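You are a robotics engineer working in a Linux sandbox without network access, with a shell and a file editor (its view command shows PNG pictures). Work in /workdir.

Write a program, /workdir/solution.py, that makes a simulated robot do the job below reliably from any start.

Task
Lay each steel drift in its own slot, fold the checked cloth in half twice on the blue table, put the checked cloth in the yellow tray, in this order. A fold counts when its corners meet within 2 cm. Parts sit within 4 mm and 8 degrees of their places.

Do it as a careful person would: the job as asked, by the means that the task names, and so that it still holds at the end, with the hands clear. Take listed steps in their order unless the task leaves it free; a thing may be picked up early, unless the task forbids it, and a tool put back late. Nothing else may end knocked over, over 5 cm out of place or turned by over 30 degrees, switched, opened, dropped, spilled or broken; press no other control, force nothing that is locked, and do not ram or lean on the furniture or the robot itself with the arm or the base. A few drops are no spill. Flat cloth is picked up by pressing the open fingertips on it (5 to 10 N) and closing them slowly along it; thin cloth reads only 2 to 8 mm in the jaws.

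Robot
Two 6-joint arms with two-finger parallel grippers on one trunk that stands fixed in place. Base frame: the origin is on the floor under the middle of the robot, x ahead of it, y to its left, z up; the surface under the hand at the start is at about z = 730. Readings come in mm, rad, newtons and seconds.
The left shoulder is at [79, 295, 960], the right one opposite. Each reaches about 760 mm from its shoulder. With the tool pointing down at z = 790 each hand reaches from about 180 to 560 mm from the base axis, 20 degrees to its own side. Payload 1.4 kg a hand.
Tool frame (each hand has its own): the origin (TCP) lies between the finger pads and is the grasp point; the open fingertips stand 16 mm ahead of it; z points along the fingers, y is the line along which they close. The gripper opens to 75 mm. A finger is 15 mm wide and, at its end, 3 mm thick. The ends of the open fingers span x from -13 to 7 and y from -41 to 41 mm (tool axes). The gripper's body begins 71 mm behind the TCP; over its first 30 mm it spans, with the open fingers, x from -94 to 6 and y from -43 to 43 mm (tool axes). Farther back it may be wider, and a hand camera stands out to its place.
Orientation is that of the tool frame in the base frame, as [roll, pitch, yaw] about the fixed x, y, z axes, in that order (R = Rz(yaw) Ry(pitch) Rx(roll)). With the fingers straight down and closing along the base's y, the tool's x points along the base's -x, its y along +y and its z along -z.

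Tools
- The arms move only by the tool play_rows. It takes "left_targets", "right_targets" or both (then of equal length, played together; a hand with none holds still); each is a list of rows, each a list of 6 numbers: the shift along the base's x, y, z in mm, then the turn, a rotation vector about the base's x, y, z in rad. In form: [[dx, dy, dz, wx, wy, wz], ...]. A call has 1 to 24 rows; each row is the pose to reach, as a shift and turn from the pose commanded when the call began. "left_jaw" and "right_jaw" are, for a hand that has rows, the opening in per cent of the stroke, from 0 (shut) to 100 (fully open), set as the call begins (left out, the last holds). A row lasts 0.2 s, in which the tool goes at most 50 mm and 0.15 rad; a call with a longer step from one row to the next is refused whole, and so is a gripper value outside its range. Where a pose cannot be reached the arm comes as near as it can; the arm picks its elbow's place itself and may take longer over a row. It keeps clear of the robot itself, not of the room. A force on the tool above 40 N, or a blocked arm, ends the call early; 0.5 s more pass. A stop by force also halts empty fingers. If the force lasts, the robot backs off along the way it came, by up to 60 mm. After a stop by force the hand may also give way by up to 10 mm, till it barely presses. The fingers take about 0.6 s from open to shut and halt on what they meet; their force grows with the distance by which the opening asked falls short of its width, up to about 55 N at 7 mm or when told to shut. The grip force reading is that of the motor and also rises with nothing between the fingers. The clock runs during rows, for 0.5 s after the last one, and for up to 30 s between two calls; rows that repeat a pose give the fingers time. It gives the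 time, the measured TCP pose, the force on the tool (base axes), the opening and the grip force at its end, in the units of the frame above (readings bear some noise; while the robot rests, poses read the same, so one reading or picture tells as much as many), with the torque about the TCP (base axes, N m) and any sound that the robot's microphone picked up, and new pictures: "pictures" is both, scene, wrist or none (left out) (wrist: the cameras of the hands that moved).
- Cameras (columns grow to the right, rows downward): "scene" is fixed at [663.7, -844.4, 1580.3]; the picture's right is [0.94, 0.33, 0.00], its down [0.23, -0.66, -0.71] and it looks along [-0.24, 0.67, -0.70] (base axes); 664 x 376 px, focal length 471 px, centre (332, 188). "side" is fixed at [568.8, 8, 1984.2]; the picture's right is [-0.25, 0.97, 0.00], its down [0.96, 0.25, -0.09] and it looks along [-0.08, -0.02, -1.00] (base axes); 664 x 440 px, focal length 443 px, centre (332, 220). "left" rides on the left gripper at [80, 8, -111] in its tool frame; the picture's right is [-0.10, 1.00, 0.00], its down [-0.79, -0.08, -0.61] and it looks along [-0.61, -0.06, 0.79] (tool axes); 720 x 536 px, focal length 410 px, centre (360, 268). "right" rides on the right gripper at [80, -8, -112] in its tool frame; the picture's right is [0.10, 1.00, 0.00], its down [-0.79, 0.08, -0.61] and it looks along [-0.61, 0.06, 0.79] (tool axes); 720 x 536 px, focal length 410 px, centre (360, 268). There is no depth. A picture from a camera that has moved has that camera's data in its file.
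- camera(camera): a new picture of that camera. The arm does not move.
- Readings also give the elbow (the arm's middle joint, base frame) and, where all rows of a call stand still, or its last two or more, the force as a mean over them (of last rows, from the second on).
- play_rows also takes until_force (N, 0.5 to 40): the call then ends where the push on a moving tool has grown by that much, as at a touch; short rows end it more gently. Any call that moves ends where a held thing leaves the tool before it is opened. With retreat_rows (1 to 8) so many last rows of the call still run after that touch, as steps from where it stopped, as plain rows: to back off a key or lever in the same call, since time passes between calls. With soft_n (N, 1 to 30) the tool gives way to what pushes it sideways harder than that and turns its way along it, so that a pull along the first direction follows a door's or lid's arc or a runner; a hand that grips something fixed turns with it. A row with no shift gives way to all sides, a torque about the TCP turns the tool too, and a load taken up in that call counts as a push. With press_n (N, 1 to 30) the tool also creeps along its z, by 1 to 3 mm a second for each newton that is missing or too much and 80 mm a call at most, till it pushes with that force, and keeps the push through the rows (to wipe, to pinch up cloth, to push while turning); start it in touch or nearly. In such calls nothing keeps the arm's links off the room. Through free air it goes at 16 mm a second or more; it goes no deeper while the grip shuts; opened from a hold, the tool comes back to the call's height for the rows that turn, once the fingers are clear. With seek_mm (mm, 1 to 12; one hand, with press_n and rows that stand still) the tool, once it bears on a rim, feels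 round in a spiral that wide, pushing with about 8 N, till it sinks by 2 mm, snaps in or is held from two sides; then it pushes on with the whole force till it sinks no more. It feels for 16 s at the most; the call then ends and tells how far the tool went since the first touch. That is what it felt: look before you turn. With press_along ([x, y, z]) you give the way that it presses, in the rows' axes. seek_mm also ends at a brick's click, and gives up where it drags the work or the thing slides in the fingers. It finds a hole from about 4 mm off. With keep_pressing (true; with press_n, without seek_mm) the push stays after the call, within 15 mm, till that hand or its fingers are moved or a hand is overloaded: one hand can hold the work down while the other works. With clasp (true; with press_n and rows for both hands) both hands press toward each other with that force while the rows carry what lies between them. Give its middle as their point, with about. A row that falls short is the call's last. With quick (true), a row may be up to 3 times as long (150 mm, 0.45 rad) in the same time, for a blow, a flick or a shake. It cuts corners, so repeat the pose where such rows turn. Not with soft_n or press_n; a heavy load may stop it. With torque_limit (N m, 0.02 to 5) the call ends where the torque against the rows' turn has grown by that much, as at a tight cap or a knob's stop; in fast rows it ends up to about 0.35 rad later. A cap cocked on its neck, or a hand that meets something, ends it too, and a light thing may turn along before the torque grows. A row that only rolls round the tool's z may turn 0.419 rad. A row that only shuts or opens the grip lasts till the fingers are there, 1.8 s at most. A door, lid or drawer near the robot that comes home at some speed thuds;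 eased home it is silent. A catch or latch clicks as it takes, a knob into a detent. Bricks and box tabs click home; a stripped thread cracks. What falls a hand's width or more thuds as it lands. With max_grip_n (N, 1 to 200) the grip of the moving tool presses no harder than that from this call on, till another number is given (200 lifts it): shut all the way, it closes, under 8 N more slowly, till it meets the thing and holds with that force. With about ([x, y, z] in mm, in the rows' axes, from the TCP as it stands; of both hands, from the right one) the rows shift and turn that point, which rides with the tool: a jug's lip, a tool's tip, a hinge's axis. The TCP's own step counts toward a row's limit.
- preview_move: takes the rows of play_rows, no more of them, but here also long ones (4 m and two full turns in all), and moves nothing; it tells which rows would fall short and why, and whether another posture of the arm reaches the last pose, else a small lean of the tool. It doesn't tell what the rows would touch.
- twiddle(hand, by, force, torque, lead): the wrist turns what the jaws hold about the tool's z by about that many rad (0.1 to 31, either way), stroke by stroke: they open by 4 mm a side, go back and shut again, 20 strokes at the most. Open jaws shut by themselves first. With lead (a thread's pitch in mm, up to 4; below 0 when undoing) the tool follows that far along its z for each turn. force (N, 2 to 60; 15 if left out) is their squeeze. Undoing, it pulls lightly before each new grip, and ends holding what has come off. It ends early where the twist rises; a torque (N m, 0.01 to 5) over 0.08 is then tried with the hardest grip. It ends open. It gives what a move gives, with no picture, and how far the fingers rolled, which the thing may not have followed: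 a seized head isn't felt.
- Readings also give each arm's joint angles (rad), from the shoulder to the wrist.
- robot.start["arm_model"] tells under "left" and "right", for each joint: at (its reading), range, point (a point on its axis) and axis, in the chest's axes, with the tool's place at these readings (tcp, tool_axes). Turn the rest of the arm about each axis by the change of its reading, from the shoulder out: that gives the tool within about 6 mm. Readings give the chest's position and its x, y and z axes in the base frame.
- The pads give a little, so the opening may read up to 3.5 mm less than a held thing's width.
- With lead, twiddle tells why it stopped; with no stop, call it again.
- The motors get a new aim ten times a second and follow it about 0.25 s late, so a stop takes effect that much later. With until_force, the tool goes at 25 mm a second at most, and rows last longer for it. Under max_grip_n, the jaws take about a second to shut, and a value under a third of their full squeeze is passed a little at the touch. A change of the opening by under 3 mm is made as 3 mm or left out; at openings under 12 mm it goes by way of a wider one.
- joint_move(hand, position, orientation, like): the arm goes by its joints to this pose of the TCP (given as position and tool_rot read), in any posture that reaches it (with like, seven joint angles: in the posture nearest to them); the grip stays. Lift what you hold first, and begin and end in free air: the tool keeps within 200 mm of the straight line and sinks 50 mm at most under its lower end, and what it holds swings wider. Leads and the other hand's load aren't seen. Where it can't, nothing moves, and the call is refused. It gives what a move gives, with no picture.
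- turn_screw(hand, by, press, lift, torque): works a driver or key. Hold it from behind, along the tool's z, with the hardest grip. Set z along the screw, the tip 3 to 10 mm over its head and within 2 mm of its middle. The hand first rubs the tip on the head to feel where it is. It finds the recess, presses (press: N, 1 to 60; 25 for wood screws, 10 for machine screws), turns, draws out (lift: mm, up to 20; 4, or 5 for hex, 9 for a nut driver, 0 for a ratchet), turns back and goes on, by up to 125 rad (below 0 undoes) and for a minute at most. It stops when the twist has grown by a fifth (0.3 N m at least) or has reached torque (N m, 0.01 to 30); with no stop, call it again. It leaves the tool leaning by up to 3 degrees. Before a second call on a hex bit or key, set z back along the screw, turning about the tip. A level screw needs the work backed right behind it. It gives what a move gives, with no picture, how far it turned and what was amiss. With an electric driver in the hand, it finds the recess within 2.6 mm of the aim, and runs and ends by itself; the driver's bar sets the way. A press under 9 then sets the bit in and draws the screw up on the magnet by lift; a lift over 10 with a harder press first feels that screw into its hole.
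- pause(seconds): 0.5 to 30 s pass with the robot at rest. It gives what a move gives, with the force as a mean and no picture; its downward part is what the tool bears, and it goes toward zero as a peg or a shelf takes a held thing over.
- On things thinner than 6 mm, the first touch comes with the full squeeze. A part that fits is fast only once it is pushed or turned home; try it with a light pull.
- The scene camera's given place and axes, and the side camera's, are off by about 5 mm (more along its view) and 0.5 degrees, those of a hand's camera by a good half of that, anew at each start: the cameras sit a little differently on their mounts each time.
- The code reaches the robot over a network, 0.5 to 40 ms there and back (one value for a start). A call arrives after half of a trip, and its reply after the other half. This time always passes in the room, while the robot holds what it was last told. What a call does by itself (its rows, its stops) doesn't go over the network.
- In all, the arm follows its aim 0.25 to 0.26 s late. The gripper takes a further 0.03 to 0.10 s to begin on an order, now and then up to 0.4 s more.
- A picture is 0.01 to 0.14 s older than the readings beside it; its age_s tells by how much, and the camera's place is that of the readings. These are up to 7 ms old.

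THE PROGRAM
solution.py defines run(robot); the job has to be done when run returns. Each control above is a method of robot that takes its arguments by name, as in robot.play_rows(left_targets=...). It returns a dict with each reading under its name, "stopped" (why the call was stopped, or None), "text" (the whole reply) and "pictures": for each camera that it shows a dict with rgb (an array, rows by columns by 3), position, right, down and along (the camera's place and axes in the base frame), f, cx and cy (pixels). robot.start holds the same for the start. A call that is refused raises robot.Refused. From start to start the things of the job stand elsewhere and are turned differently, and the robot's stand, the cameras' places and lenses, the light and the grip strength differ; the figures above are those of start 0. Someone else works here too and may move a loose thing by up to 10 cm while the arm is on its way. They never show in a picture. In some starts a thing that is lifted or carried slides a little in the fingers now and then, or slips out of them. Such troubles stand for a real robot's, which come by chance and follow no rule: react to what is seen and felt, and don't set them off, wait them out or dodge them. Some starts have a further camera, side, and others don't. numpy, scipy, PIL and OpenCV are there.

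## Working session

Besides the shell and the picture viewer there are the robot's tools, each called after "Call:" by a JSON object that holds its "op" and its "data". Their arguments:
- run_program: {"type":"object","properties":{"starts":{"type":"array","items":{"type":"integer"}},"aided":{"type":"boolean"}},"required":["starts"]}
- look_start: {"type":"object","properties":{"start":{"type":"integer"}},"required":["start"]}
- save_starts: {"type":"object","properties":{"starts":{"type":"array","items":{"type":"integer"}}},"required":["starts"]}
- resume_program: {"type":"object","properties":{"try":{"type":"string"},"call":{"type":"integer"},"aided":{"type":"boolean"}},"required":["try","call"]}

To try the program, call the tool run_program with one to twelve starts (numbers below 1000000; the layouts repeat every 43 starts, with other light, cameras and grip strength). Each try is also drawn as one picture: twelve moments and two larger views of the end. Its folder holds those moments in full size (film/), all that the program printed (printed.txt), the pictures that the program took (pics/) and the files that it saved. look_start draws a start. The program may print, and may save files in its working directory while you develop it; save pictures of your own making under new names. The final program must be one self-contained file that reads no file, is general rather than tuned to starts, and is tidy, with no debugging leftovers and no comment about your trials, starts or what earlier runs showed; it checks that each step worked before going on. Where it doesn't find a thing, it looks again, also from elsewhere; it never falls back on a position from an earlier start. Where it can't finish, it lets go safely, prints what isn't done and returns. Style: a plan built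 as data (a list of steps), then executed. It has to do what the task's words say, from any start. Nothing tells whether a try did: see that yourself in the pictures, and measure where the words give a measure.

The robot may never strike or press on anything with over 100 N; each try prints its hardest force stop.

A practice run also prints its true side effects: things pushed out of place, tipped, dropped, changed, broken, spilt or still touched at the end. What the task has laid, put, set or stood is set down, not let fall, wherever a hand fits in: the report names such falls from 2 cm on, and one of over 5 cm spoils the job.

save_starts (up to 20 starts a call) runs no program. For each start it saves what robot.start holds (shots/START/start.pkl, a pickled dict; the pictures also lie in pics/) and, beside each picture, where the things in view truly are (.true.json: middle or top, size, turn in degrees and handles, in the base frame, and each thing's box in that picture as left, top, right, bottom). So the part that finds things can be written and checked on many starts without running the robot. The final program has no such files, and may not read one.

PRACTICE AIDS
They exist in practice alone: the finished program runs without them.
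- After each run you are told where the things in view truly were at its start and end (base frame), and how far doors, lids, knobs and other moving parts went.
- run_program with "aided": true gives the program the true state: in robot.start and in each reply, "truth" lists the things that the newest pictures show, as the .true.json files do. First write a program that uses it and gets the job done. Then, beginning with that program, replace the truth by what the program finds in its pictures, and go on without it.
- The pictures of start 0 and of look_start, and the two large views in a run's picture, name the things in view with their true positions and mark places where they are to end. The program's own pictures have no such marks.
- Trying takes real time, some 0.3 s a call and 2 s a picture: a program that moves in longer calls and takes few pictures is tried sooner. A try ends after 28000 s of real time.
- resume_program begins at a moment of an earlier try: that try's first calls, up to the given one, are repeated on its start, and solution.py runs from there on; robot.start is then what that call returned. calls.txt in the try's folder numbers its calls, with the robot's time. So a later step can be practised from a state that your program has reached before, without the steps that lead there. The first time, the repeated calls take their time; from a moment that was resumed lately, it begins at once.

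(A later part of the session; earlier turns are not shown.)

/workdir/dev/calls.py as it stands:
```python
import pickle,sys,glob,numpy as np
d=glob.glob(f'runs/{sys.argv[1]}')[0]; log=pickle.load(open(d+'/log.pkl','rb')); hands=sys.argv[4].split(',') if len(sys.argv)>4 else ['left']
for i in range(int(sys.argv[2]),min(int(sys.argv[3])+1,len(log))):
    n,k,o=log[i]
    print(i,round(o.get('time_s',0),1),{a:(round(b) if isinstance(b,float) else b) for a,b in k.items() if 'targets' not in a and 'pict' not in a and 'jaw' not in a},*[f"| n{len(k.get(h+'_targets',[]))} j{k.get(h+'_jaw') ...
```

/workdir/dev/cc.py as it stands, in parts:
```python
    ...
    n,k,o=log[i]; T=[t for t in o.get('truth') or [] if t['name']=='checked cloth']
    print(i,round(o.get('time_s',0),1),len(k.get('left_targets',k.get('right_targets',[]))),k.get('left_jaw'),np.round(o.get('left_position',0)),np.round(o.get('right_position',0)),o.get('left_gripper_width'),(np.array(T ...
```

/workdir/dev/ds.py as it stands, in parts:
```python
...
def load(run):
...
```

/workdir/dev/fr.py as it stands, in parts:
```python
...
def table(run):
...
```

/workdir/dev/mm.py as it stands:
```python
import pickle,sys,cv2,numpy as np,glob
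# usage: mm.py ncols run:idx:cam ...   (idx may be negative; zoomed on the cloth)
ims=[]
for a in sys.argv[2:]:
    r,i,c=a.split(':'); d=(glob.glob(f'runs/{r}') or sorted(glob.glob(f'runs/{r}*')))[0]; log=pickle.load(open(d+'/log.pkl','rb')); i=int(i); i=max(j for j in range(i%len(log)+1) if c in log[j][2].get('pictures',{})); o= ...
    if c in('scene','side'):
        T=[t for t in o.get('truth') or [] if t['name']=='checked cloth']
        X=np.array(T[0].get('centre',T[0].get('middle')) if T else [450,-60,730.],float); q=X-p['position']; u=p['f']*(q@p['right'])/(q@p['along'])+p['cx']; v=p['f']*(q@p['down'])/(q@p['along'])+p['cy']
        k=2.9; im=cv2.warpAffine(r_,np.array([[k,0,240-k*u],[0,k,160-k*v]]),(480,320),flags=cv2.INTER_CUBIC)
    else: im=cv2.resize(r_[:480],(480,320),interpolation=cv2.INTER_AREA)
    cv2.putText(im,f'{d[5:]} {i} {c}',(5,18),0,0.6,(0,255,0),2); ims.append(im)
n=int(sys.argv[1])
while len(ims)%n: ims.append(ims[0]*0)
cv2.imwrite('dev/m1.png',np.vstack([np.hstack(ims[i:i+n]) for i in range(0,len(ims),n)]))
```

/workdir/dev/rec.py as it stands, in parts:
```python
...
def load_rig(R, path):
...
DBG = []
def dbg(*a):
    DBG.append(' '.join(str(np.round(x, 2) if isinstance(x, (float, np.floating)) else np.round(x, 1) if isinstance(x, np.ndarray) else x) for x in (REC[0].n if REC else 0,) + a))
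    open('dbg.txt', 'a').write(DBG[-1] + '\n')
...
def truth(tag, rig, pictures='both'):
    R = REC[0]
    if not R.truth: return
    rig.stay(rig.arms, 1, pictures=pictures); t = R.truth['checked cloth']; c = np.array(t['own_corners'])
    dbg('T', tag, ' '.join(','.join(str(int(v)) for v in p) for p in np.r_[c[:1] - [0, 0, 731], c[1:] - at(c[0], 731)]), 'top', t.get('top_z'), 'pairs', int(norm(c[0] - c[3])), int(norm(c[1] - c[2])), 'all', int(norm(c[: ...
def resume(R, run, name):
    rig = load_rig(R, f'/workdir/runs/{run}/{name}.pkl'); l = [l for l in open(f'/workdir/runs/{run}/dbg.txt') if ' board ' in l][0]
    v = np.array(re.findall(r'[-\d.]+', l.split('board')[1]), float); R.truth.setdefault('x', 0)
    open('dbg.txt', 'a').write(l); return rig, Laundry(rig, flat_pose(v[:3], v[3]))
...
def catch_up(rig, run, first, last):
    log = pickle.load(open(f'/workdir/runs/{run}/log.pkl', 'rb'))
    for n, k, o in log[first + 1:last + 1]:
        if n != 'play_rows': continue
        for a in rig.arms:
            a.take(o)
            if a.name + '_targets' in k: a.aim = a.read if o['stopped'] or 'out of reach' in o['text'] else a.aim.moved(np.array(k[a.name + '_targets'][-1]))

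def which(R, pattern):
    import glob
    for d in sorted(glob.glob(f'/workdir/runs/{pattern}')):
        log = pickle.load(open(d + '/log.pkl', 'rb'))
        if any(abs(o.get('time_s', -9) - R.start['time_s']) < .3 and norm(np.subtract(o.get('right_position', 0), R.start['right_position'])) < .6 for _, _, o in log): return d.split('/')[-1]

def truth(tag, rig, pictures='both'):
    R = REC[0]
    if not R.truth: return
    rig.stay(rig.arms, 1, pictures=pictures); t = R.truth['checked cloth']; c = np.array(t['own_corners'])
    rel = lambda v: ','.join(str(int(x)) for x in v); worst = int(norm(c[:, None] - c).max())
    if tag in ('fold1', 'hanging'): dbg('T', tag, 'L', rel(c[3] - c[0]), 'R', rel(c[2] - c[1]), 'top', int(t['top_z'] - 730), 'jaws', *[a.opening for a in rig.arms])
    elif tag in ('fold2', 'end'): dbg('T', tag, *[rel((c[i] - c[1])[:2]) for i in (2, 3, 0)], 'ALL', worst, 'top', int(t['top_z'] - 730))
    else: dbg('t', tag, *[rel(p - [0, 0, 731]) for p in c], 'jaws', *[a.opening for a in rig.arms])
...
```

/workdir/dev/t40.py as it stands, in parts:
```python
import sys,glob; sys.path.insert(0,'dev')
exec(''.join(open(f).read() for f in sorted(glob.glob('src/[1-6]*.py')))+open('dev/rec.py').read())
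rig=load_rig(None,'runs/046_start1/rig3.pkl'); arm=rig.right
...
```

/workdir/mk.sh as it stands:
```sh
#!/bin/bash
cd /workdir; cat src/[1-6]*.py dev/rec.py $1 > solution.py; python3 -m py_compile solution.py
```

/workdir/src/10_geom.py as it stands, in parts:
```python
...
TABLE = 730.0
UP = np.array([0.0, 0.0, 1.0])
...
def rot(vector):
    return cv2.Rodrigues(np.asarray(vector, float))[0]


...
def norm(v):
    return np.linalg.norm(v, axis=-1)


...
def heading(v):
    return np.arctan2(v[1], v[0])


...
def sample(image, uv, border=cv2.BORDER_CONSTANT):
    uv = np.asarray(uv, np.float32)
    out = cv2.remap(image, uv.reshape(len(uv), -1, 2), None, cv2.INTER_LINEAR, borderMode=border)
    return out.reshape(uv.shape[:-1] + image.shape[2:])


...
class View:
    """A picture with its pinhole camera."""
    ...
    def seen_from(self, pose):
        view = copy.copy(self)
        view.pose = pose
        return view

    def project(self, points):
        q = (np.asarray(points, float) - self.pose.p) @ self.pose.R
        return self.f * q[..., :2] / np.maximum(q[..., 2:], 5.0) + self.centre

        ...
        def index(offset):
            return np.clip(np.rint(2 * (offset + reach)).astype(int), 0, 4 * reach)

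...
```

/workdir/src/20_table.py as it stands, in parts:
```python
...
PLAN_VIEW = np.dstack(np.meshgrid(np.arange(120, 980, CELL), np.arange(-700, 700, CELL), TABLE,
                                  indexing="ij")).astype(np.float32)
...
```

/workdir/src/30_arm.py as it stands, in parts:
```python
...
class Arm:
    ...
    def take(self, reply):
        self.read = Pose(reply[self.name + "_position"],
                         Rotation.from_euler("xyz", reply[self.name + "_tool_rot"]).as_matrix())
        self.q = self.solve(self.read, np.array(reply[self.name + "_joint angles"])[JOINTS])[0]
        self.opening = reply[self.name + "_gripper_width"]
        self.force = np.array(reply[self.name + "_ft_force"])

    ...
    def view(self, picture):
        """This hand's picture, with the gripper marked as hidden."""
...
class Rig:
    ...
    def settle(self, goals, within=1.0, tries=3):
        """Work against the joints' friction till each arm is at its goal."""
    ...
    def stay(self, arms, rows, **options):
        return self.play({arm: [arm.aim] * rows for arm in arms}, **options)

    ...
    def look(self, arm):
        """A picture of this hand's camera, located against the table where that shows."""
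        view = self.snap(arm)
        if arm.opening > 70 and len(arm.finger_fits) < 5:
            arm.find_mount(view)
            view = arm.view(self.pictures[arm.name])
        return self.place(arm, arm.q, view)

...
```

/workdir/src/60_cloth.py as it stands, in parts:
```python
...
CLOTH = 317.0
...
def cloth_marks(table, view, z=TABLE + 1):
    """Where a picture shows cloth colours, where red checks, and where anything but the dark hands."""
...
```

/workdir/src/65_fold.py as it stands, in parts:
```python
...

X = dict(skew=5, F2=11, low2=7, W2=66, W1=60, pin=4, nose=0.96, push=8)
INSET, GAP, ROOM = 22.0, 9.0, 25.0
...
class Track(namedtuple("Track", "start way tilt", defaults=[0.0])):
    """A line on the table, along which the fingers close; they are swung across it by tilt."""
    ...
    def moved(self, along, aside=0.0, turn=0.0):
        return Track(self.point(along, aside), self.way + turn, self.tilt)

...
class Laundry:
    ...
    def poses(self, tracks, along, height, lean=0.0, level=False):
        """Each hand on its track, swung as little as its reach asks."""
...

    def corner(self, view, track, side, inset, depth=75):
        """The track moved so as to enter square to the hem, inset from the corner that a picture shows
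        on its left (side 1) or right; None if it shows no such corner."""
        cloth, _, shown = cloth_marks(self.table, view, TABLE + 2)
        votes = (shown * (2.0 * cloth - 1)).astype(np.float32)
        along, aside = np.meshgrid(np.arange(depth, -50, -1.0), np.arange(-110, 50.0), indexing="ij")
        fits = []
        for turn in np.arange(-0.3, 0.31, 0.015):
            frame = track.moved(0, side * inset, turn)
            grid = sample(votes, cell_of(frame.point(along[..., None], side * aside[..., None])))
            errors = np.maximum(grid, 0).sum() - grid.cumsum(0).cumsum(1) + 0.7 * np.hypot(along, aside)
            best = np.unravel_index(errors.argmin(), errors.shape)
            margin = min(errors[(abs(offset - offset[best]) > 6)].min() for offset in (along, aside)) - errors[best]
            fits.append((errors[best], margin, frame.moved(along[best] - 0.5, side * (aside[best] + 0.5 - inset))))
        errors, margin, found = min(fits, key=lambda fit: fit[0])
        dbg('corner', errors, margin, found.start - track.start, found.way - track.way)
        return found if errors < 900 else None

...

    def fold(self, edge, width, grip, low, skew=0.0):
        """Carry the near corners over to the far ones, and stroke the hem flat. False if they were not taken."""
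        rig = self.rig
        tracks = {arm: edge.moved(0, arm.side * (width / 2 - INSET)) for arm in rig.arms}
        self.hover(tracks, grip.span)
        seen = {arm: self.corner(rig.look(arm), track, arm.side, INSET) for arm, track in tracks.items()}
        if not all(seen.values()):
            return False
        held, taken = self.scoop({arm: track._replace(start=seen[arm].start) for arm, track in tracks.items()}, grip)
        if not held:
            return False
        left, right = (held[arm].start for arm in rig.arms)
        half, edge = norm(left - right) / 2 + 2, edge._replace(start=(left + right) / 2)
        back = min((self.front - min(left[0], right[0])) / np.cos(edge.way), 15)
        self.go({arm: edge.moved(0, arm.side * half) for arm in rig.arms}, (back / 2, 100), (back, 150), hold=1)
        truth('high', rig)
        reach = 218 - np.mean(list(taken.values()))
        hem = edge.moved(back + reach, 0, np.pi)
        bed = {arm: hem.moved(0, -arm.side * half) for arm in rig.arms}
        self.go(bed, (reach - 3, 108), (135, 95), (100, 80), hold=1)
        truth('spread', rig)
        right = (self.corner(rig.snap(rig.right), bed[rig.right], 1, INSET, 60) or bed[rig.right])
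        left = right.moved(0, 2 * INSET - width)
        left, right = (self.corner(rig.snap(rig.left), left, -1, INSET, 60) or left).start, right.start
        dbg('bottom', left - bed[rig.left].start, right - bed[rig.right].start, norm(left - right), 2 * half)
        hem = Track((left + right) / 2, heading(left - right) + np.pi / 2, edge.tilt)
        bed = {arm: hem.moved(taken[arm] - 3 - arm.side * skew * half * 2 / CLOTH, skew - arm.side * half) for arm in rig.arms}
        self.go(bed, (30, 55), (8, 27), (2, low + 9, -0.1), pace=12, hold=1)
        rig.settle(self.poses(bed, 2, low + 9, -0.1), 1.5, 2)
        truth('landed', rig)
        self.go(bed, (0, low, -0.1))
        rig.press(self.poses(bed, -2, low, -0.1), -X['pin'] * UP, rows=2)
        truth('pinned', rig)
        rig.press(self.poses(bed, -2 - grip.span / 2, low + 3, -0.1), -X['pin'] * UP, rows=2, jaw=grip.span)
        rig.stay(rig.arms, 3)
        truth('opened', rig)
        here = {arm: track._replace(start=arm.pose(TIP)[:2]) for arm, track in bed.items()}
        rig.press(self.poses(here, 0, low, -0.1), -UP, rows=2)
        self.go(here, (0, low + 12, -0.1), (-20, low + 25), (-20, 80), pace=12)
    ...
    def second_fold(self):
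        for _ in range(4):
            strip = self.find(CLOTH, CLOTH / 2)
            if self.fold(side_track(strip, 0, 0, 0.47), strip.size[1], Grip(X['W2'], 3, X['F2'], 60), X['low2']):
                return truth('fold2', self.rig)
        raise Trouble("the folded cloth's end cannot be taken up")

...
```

View /workdir/dev/m1.png

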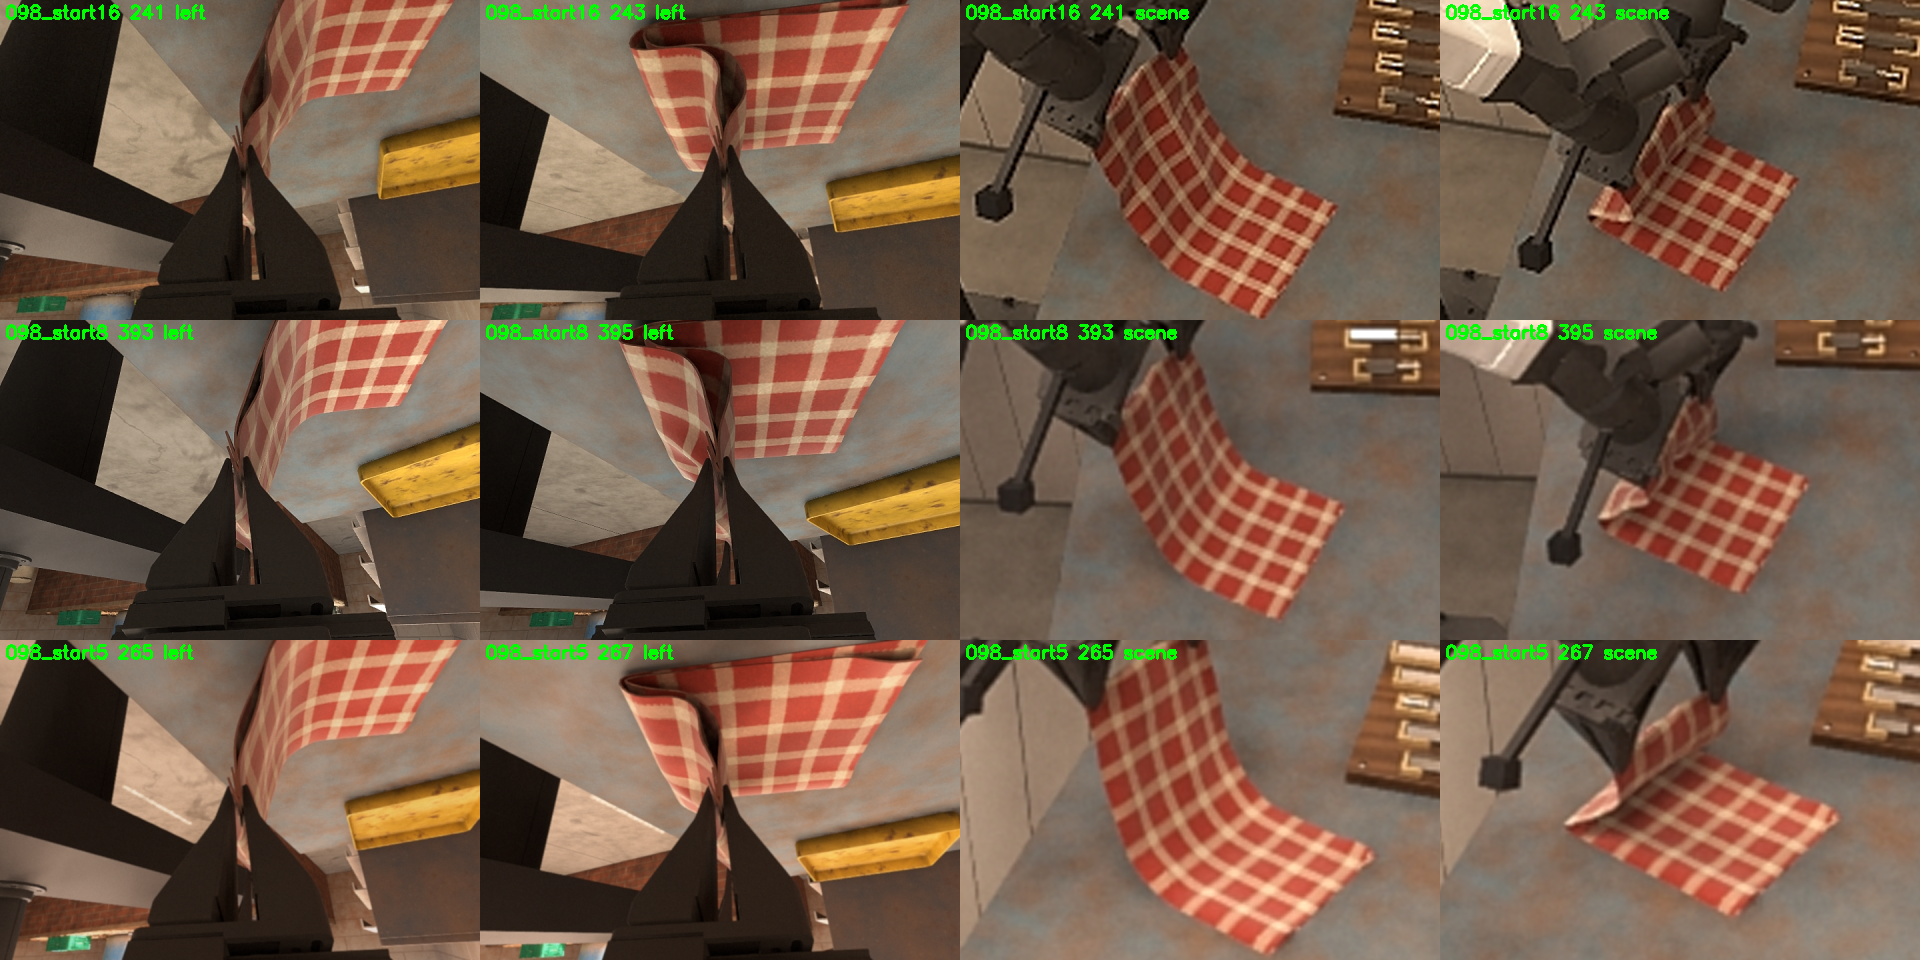

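```bash
cd /workdir; grep -h bottom runs/098_start*/dbg.txt | cut -c1-80; awk '/step 3/{f=1} f' runs/098_start26/dbg.txt | cut -c1-220 | head -30; cp src/65_fold.py dev/old_fold_v7.py; python3 - <<'E'
p='src/65_fold.py'; s=open(p).read()
s=s.replace('''    def corner(self, view, track, side, inset, depth=75):
        """The track moved so as to enter square to the hem, inset from the corner that a picture shows
        on its left (side 1) or right; None if it shows no such corner."""
        cloth, _, shown = cloth_marks(self.table, view, TABLE + 2)
        votes = (shown * (2.0 * cloth - 1)).astype(np.float32)
''','''    def votes(self, view):
        cloth, _, shown = cloth_marks(self.table, view, TABLE + 2)
        return (shown * (2.0 * cloth - 1)).astype(np.float32)

    def corner(self, votes, track, side, inset, depth=75):
        """The track moved so as to enter square to the hem, inset from the corner that the votes show
        on its left (side 1) or right; None if they show no such corner."""
''')
s=s.replace("seen = {arm: self.corner(rig.look(arm), track","seen = {arm: self.corner(self.votes(rig.look(arm)), track")
s=s.replace('''    def fold(self, edge''','''    def far_hem(self, hem, width, depth=60):
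        """The track that enters the far hem at its middle, as the hands see it: each its own corner, if it can."""
        self.rig.stay(self.rig.arms, 1, pictures="wrist")
        votes, ends = [self.votes(arm.view(self.rig.pictures[arm.name])) for arm in self.rig.arms], []
        for side, own, other in ((-1, *votes), (1, *votes[::-1])):
            guess = hem.moved(0, side * (width / 2 - INSET))
            ends.append((self.corner(np.where(own == 0, other / 2, own), guess, side, INSET, depth) or guess).start)
        found = Track(np.mean(ends, 0), heading(ends[0] - ends[1]) + np.pi / 2, hem.tilt)
        dbg('bottom', (found.start - hem.start) @ rot(UP * hem.way)[:2, :2] * -1, found.way - hem.way, norm(ends[0] - ends[1]))
        return found

    def fold(self, edge''')
a=s.index("        reach = 218 - np.mean"); b=s.index("        self.go(bed, (0, low, -0.1))")
s=s[:a]+'''        hem = edge.moved(back + 228 - np.mean(list(taken.values())), 0, np.pi)

        def over(hem):
            return {arm: hem.moved(taken[arm] - 3 - arm.side * skew * half * 2 / CLOTH, skew - arm.side * half) for arm in rig.arms}

        hem = self.far_hem(hem, width)
        for rows in X['path']:
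            self.go(over(hem), *rows, pace=12, hold=1)
            truth('way', rig)
            hem = self.far_hem(hem, width, 40)
        bed = over(hem)
        self.go(bed, (2, low + 9, -0.1), pace=12, hold=1)
        rig.settle(self.poses(bed, 2, low + 9, -0.1), 1.5, 2)
        truth('landed', rig)
'''+s[b:]
s=s.replace("X = dict(","X = dict(path=[[(125, 108), (88, 95), (53, 80)], [(30, 55)], [(18, 40)], [(8, 27)]], ")
open(p,'w').write(s)
E
cat > dev/e41.py <<'E'
def go(R):
    run = which(R, '098_start*'); rig, C = resume(R, run, 'step3')
    for a in rig.arms: a.take(R.start); a.aim = a.read
    C.second_fold()
    print(*[l for l in DBG if ' T ' in l or ' t ' in l or 'bottom' in l], sep='\n')
E
./mk.sh dev/e41.py
```

```text
225 bottom [10.6 -1.4] [12.8  5.4] 276.5 283.24
272 bottom [20.  -7.2] [27.2 -3.4] 118.9 124.86
181 bottom [ 8.8 -2.3] [11.   4.9] 274.53 281.65
227 bottom [25.7 -0.5] [32.5  2.9] 117.05 122.55
200 bottom [ 5.5 -4.5] [6.5 0.8] 274.48 279.69
245 bottom [16.3 -5.4] [16.4 -4.2] 119.07 120.3
209 bottom [3.5 0.3] [7.9 5.8] 272.5 277.93
255 bottom [15.2 -4.7] [16.2  0.6] 118.21 123.56
183 bottom [10.5 -5.1] [9.8 1.5] 273.52 280.08
220 bottom [6.3 1.2] [7.2 1.4] 274.47 274.7
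267 bottom [15.6 -3. ] [26.4  3.7] 118.77 128.19
222 bottom [21.6 -9. ] [14.8 -1.6] 279.51 286.81
269 bottom [ 25.8 -12.1] [31.  -6.3] 119.83 127.18
346 bottom [20.8 -0.6] [15.8 -1.3] 281.51 280.82
397 bottom [ 21.1 -11.6] [24.  -1.4] 119.93 130.39
207 step 3 tray [ 482. -406.] 0.0 [222. 222.] 1.23
217 cloth [487.5 -32.7] -0.39 [263.5 156.4] 0.98
220 corner 51.42 621.53 [-47.   13.8] 0.03
221 corner 2716.33 2.14 [94.5 87.9] 0.14
231 cloth [487.  -32.5] -0.39 [264.6 156.7] 0.98
234 corner 700.49 2.51 [   3.5 -127.6] -0.16
235 corner 91.16 686.89 [-47.3  15.8] 0.02
236 odd REACH
237 odd stopped in row 1 (left hand): the arm was blocked (hand on the other arm); the commanded pose is now the measu
241 odd stopped in row 1 (left hand): the arm was blocked (hand on the other arm); the commanded pose is now the measu
242 odd stopped in row 6 (right hand): the force on the tool passed its limit at 40 N (the readings are from after the
247 T scoop 26 90 jaws 0.0 0.0 behind 1.0 0.01
248 t lifted 348,99,2 641,-2,8 644,0,0 348,101,0 jaws 0.0 0.0
261 cloth [486.2 -33.8] -0.37 [269.8 157.5] 0.99
264 corner 94.19 2.99 [ -14.7 -128.9] -0.3
265 corner 100.78 633.75 [-41.1  12.4] 0.02
266 odd REACH
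284 odd stopped in row 2 (right hand): the force on the tool passed its limit at 40 N (the readings are from after the
289 T scoop 12 56 jaws 0.0 0.0 behind 1.0 0.0
290 t lifted 308,95,2 613,27,7 617,29,0 308,97,0 jaws 0.0 0.0
303 cloth [473.2 -23.3] -0.24 [248.5 156.1] 0.98
306 corner 45.92 513.31 [-48.1   8.7] 0.03
307 corner 2013.29 2.99 [100.   87.1] -0.01
307 T FAILED Trouble("the folded cloth's end cannot be taken up")
Traceback (most recent call last):
  File "solution.py", line 1763, in cloth_job
    step(); rig.park(*rig.arms); dump_rig(rig, f'step{i + 1}.pkl'); dbg('step', i + 1, 'tray', *(C.tray or ()))
    ~~~~^^
  File "solution.py", line 1597, in second_fold
    raise Trouble("the folded cloth's end cannot be taken up")
```

Call:
{"op": "resume_program", "data": {"try": "098_start16", "call": 225, "aided": true}}

```text
start 16: the program ran to its end; ended at 465 s after 44 calls; force stops 0; side effects: none; picture: runs/099_start16/film.png
truly, at the start (base frame, mm): long drift middle [410.0, 280.0, 738.0], turned -90.0 degrees; medium drift middle [342.0, 244.0, 738.0], turned 125.0 degrees; short drift middle [388.0, 392.0, 738.0], turned -170.0 degrees; stubby drift middle [509.0, 379.0, 738.0], turned -103.0 degrees; tiny drift middle [445.0, 149.0, 738.0], turned -92.0 degrees; checked cloth middle [505.0, -25.0, 731.0], its own corners [[325.0, 105.0, 731.0], [378.0, -207.0, 731.0], [688.0, -155.0, 731.0], [636.0, 157.0, 731.0]], 100% lying open; blue table top [595.0, 35.0, 730.0], turned -90.0 degrees; yellow tray top [613.0, -318.0, 734.0], turned -90.0 degrees
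truly, at the end (base frame, mm): long drift middle [629.0, 386.0, 754.0], turned 0.0 degrees; medium drift middle [629.0, 338.0, 754.0], turned 179.0 degrees; short drift middle [629.0, 290.0, 754.0], turned -180.0 degrees; stubby drift middle [629.0, 242.0, 754.0], turned -180.0 degrees; tiny drift middle [629.0, 195.0, 754.0], turned 0.0 degrees; checked cloth middle [469.0, 1.0, 735.0], its own corners [[567.0, 54.0, 735.0], [553.0, 52.0, 733.0], [554.0, 55.0, 731.0], [562.0, 52.0, 743.0]], 27% lying open; blue table top [595.0, 35.0, 730.0], turned -90.0 degrees; yellow tray top [613.0, -318.0, 734.0], turned -90.0 degrees; yellow tray middle [613.0, -318.0, 745.0], turned -90.0 degrees
truly, parts that move: door turns from 0 (shut) to 100 (open) degrees: 0 at the start, 0 to 0 on the way, 0 at the end
15 T scoop 46 47 jaws 4.6 3.4 behind 0.0 0.0
16 t lifted 417,104,62 660,8,5 663,11,0 418,102,54 jaws 4.6 3.4
18 t high 391,115,155 566,53,5 568,56,0 390,113,148 jaws 4.6 3.4
19 bottom [2.9 2.4] -0.02 115.61
21 t way 476,89,84 565,54,5 567,56,0 475,87,76 jaws 4.6 3.4
22 bottom [-0.7 -1. ] 0.01 116.7
24 t way 495,82,59 565,54,5 567,56,0 495,80,52 jaws 4.6 3.4
25 bottom [ 0. -0.] 0.01 116.69
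27 t way 507,77,45 567,53,5 568,56,0 507,75,37 jaws 4.6 3.4
28 bottom [0.7 0.5] 0.0 117.7
30 t way 516,74,31 567,53,5 569,56,0 516,72,24 jaws 4.6 3.4
31 bottom [ 0.1 -1. ] -0.02 118.65
35 t landed 524,73,23 568,53,4 570,56,0 524,71,16 jaws 4.6 3.4
38 t pinned 529,70,12 559,54,5 561,56,0 529,67,7 jaws 4.8 3.4
41 t opened 546,64,27 556,52,2 557,54,0 538,63,27 jaws 65.8 66.2
44 T fold2 5,2,-8 -9,0,-10 -8,3,-12 ALL 14 top 25
```

```bash
cd /workdir; cat dev/t61.py | head -30; cat > dev/t70.py <<'E'
import sys,pickle,numpy as np,cv2
src=''.join(open(f).read() for f in sorted(__import__('glob').glob('src/[1-6]*.py')))+open('dev/rec.py').read()
exec(src)
run=sys.argv[1]; a,b=map(int,sys.argv[3:5]); log=pickle.load(open(f'runs/{run}/log.pkl','rb')); rig=load_rig(None,f'runs/{run}/{sys.argv[2]}.pkl')
ims=[]
for i in range(a,b+1):
    o=log[i][2]
    if 'left_position' in o:
        for arm in rig.arms: arm.take(o)
    for n,p in o.get('pictures',{}).items():
        if n=='side': continue
        v=View(p).seen_from(rig.table.eye) if n=='scene' else getattr(rig,n).view(p)
        cl,ch,sh=cloth_marks(rig.table,v); rgb=sample(p['rgb'].astype(np.float32),v.project(PLAN_VIEW))
        m=np.dstack([cl*200,sh*100,ch*255]).astype(np.uint8); im=np.vstack([rgb.astype(np.uint8)[...,::-1],m]); im=np.ascontiguousarray(im); cv2.putText(im,f'{i} {n}',(5,18),0,0.6,(0,255,0),2); ims.append(im)
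im=np.hstack(ims); print(im.shape); k=min(1,1600/im.shape[1]); cv2.imwrite('dev/m1.png',cv2.resize(im,None,fx=k,fy=k,interpolation=cv2.INTER_AREA))
E
python3 dev/t70.py 098_start26 step3 208 217
```

```text
import sys,pickle,cv2,numpy as np
sys.path.insert(0,'/workdir'); import solution as S
from solution import *
ims=[]
for a in sys.argv[1:]:
    run,st,i,h=a.split(':'); i=int(i)
    rig=load_rig(None,f'runs/{run}/step{st}.pkl'); log=pickle.load(open(f'runs/{run}/log.pkl','rb')); arm=getattr(rig,h); arm.take(log[i][2])
    v=arm.view(log[i][2]['pictures'][h]); c,_,sh=cloth_marks(rig.table,v,TABLE+2)
    im=sample(v.rgb,v.project(PLAN_VIEW))[:,:,::-1].copy(); im[~sh]//=3; cs=cv2.findContours(c.astype(np.uint8),cv2.RETR_LIST,cv2.CHAIN_APPROX_NONE)[0]; cv2.drawContours(im,cs,-1,(0,255,0),1)
    T=[t for j in range(i,i-4,-1) for t in log[j][2].get('truth') or [] if t['name']=='checked cloth'][0]
    for p in T['own_corners']: cv2.circle(im,tuple(np.round(cell_of(p)).astype(int).tolist()),2,(255,0,0),-1)
    cx,cy=np.round(cell_of(arm.pose.p)).astype(int); ims.append(cv2.resize(im[cy-50:cy+90,cx-90:cx+90][::-1,::-1],None,fx=2.5,fy=2.5))
cv2.imwrite('dev/m1.png',np.hstack(ims))
(860, 2800, 3)
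```

View /workdir/dev/m1.png

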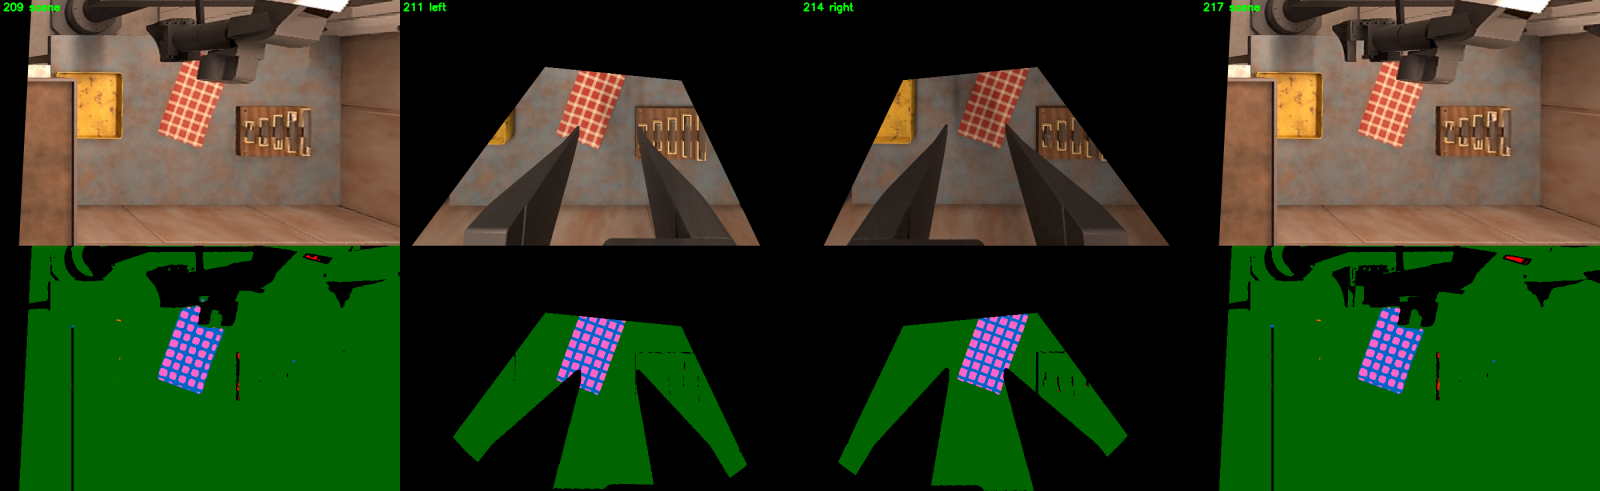

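```bash
cd /workdir; awk '/step 3/{f=1} f' runs/098_start33/dbg.txt | cut -c1-150 | head -12; python3 dev/mm.py 4 098_start33:253:left 098_start33:255:left 098_start33:256:left 098_start33:261:left 098_start33:263:left 098_start33:263:scene 098_start33:265:left 098_start33:261:scene; python3 dev/calls.py 098_start33 252 260 left,right 2>&1 | cut -c1-200
```

```text
245 step 3 tray [ 473.2 -299.9] 0.06 [222. 222.] 1.32
247 cloth [516.2 -14.3] -0.31 [316.8 162.3] 1.01
250 corner 44.23 370.15 [ 1.9 -4.3] -0.01
251 corner 40.53 425.94 [2.2 1.9] 0.0
255 odd stopped in row 4 (right hand): the force on the tool passed its limit at 40 N (the readings are from after the
260 T scoop 49 49 jaws 2.9 4.2 behind 0.22 0.0
261 t lifted 408,97,56 657,8,6 661,7,0 356,79,0 jaws 2.9 4.2
263 t high 389,106,147 567,52,6 571,51,0 335,-38,46 jaws 2.9 4.2
265 t spread 454,83,78 567,52,6 571,51,0 343,-14,0 jaws 2.9 4.2
266 corner 59.14 478.39 [26.4  3.7] 0.05
267 corner 25.98 90.71 [-2.6  1.1] 0.03
267 bottom [15.6 -3. ] [26.4  3.7] 118.77 128.19
252 447.6 {} | n6 j66 [409, 80, 763] r[3.06, 0.47, 1.19] F[0, 0, 0] w65.8 | n6 j66 [368, -35, 764] r[-3.08, 0.46, -1.82] F[1, 0, 1] w66.3 
253 448.6 {} | n0 jNone [409, 80, 763] r[3.06, 0.47, 1.19] F[0, 0, 1] w65.8 | n2 jNone [369, -34, 761] r[-3.08, 0.46, -1.82] F[0, -1, 0] w66.3 
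254 449.5 {} | n0 jNone [409, 80, 763] r[3.06, 0.47, 1.19] F[1, 1, 0] w65.8 | n2 jNone [368, -35, 762] r[-3.08, 0.46, -1.82] F[1, 0, -2] w66.3 
255 450.9 {} | n6 jNone [402, 83, 751] r[3.08, 0.46, 1.2] F[0, 0, 0] w65.8 | n6 jNone [358, -42, 749] r[-3.11, 0.43, -1.83] F[0, -1, 2] w66.3 stopped in row 4 (right hand):
256 457.5 {'max_grip_n': 60} | n6 j0.0 [402, 83, 751] r[3.08, 0.46, 1.2] F[0, 0, 1] w2.9 | n6 j0.0 [359, -41, 749] r[-3.1, 0.43, -1.83] F[0, 0, 1] w4.4 
257 459.1 {} | n5 jNone [402, 84, 750] r[3.06, 0.46, 1.2] F[0, 0, 6] w2.9 | n5 jNone [361, -41, 749] r[-3.08, 0.46, -1.82] F[1, 1, 2] w4.4 
258 460.2 {} | n3 jNone [402, 84, 750] r[3.06, 0.46, 1.2] F[1, -1, 5] w2.9 | n3 jNone [361, -41, 749] r[-3.08, 0.46, -1.82] F[1, 0, 2] w4.4 
259 461.4 {'max_grip_n': 60} | n3 j0.0 [402, 84, 750] r[3.06, 0.46, 1.2] F[1, 0, 6] w2.9 | n3 j0.0 [361, -41, 749] r[-3.08, 0.46, -1.82] F[0, 1, 3] w4.4 
260 463.6 {} | n8 jNone [407, 84, 806] r[3.06, 0.46, 1.2] F[0, 0, -1] w2.9 | n8 jNone [368, -45, 807] r[-3.08, 0.46, -1.82] F[1, 0, -2] w4.2 
```

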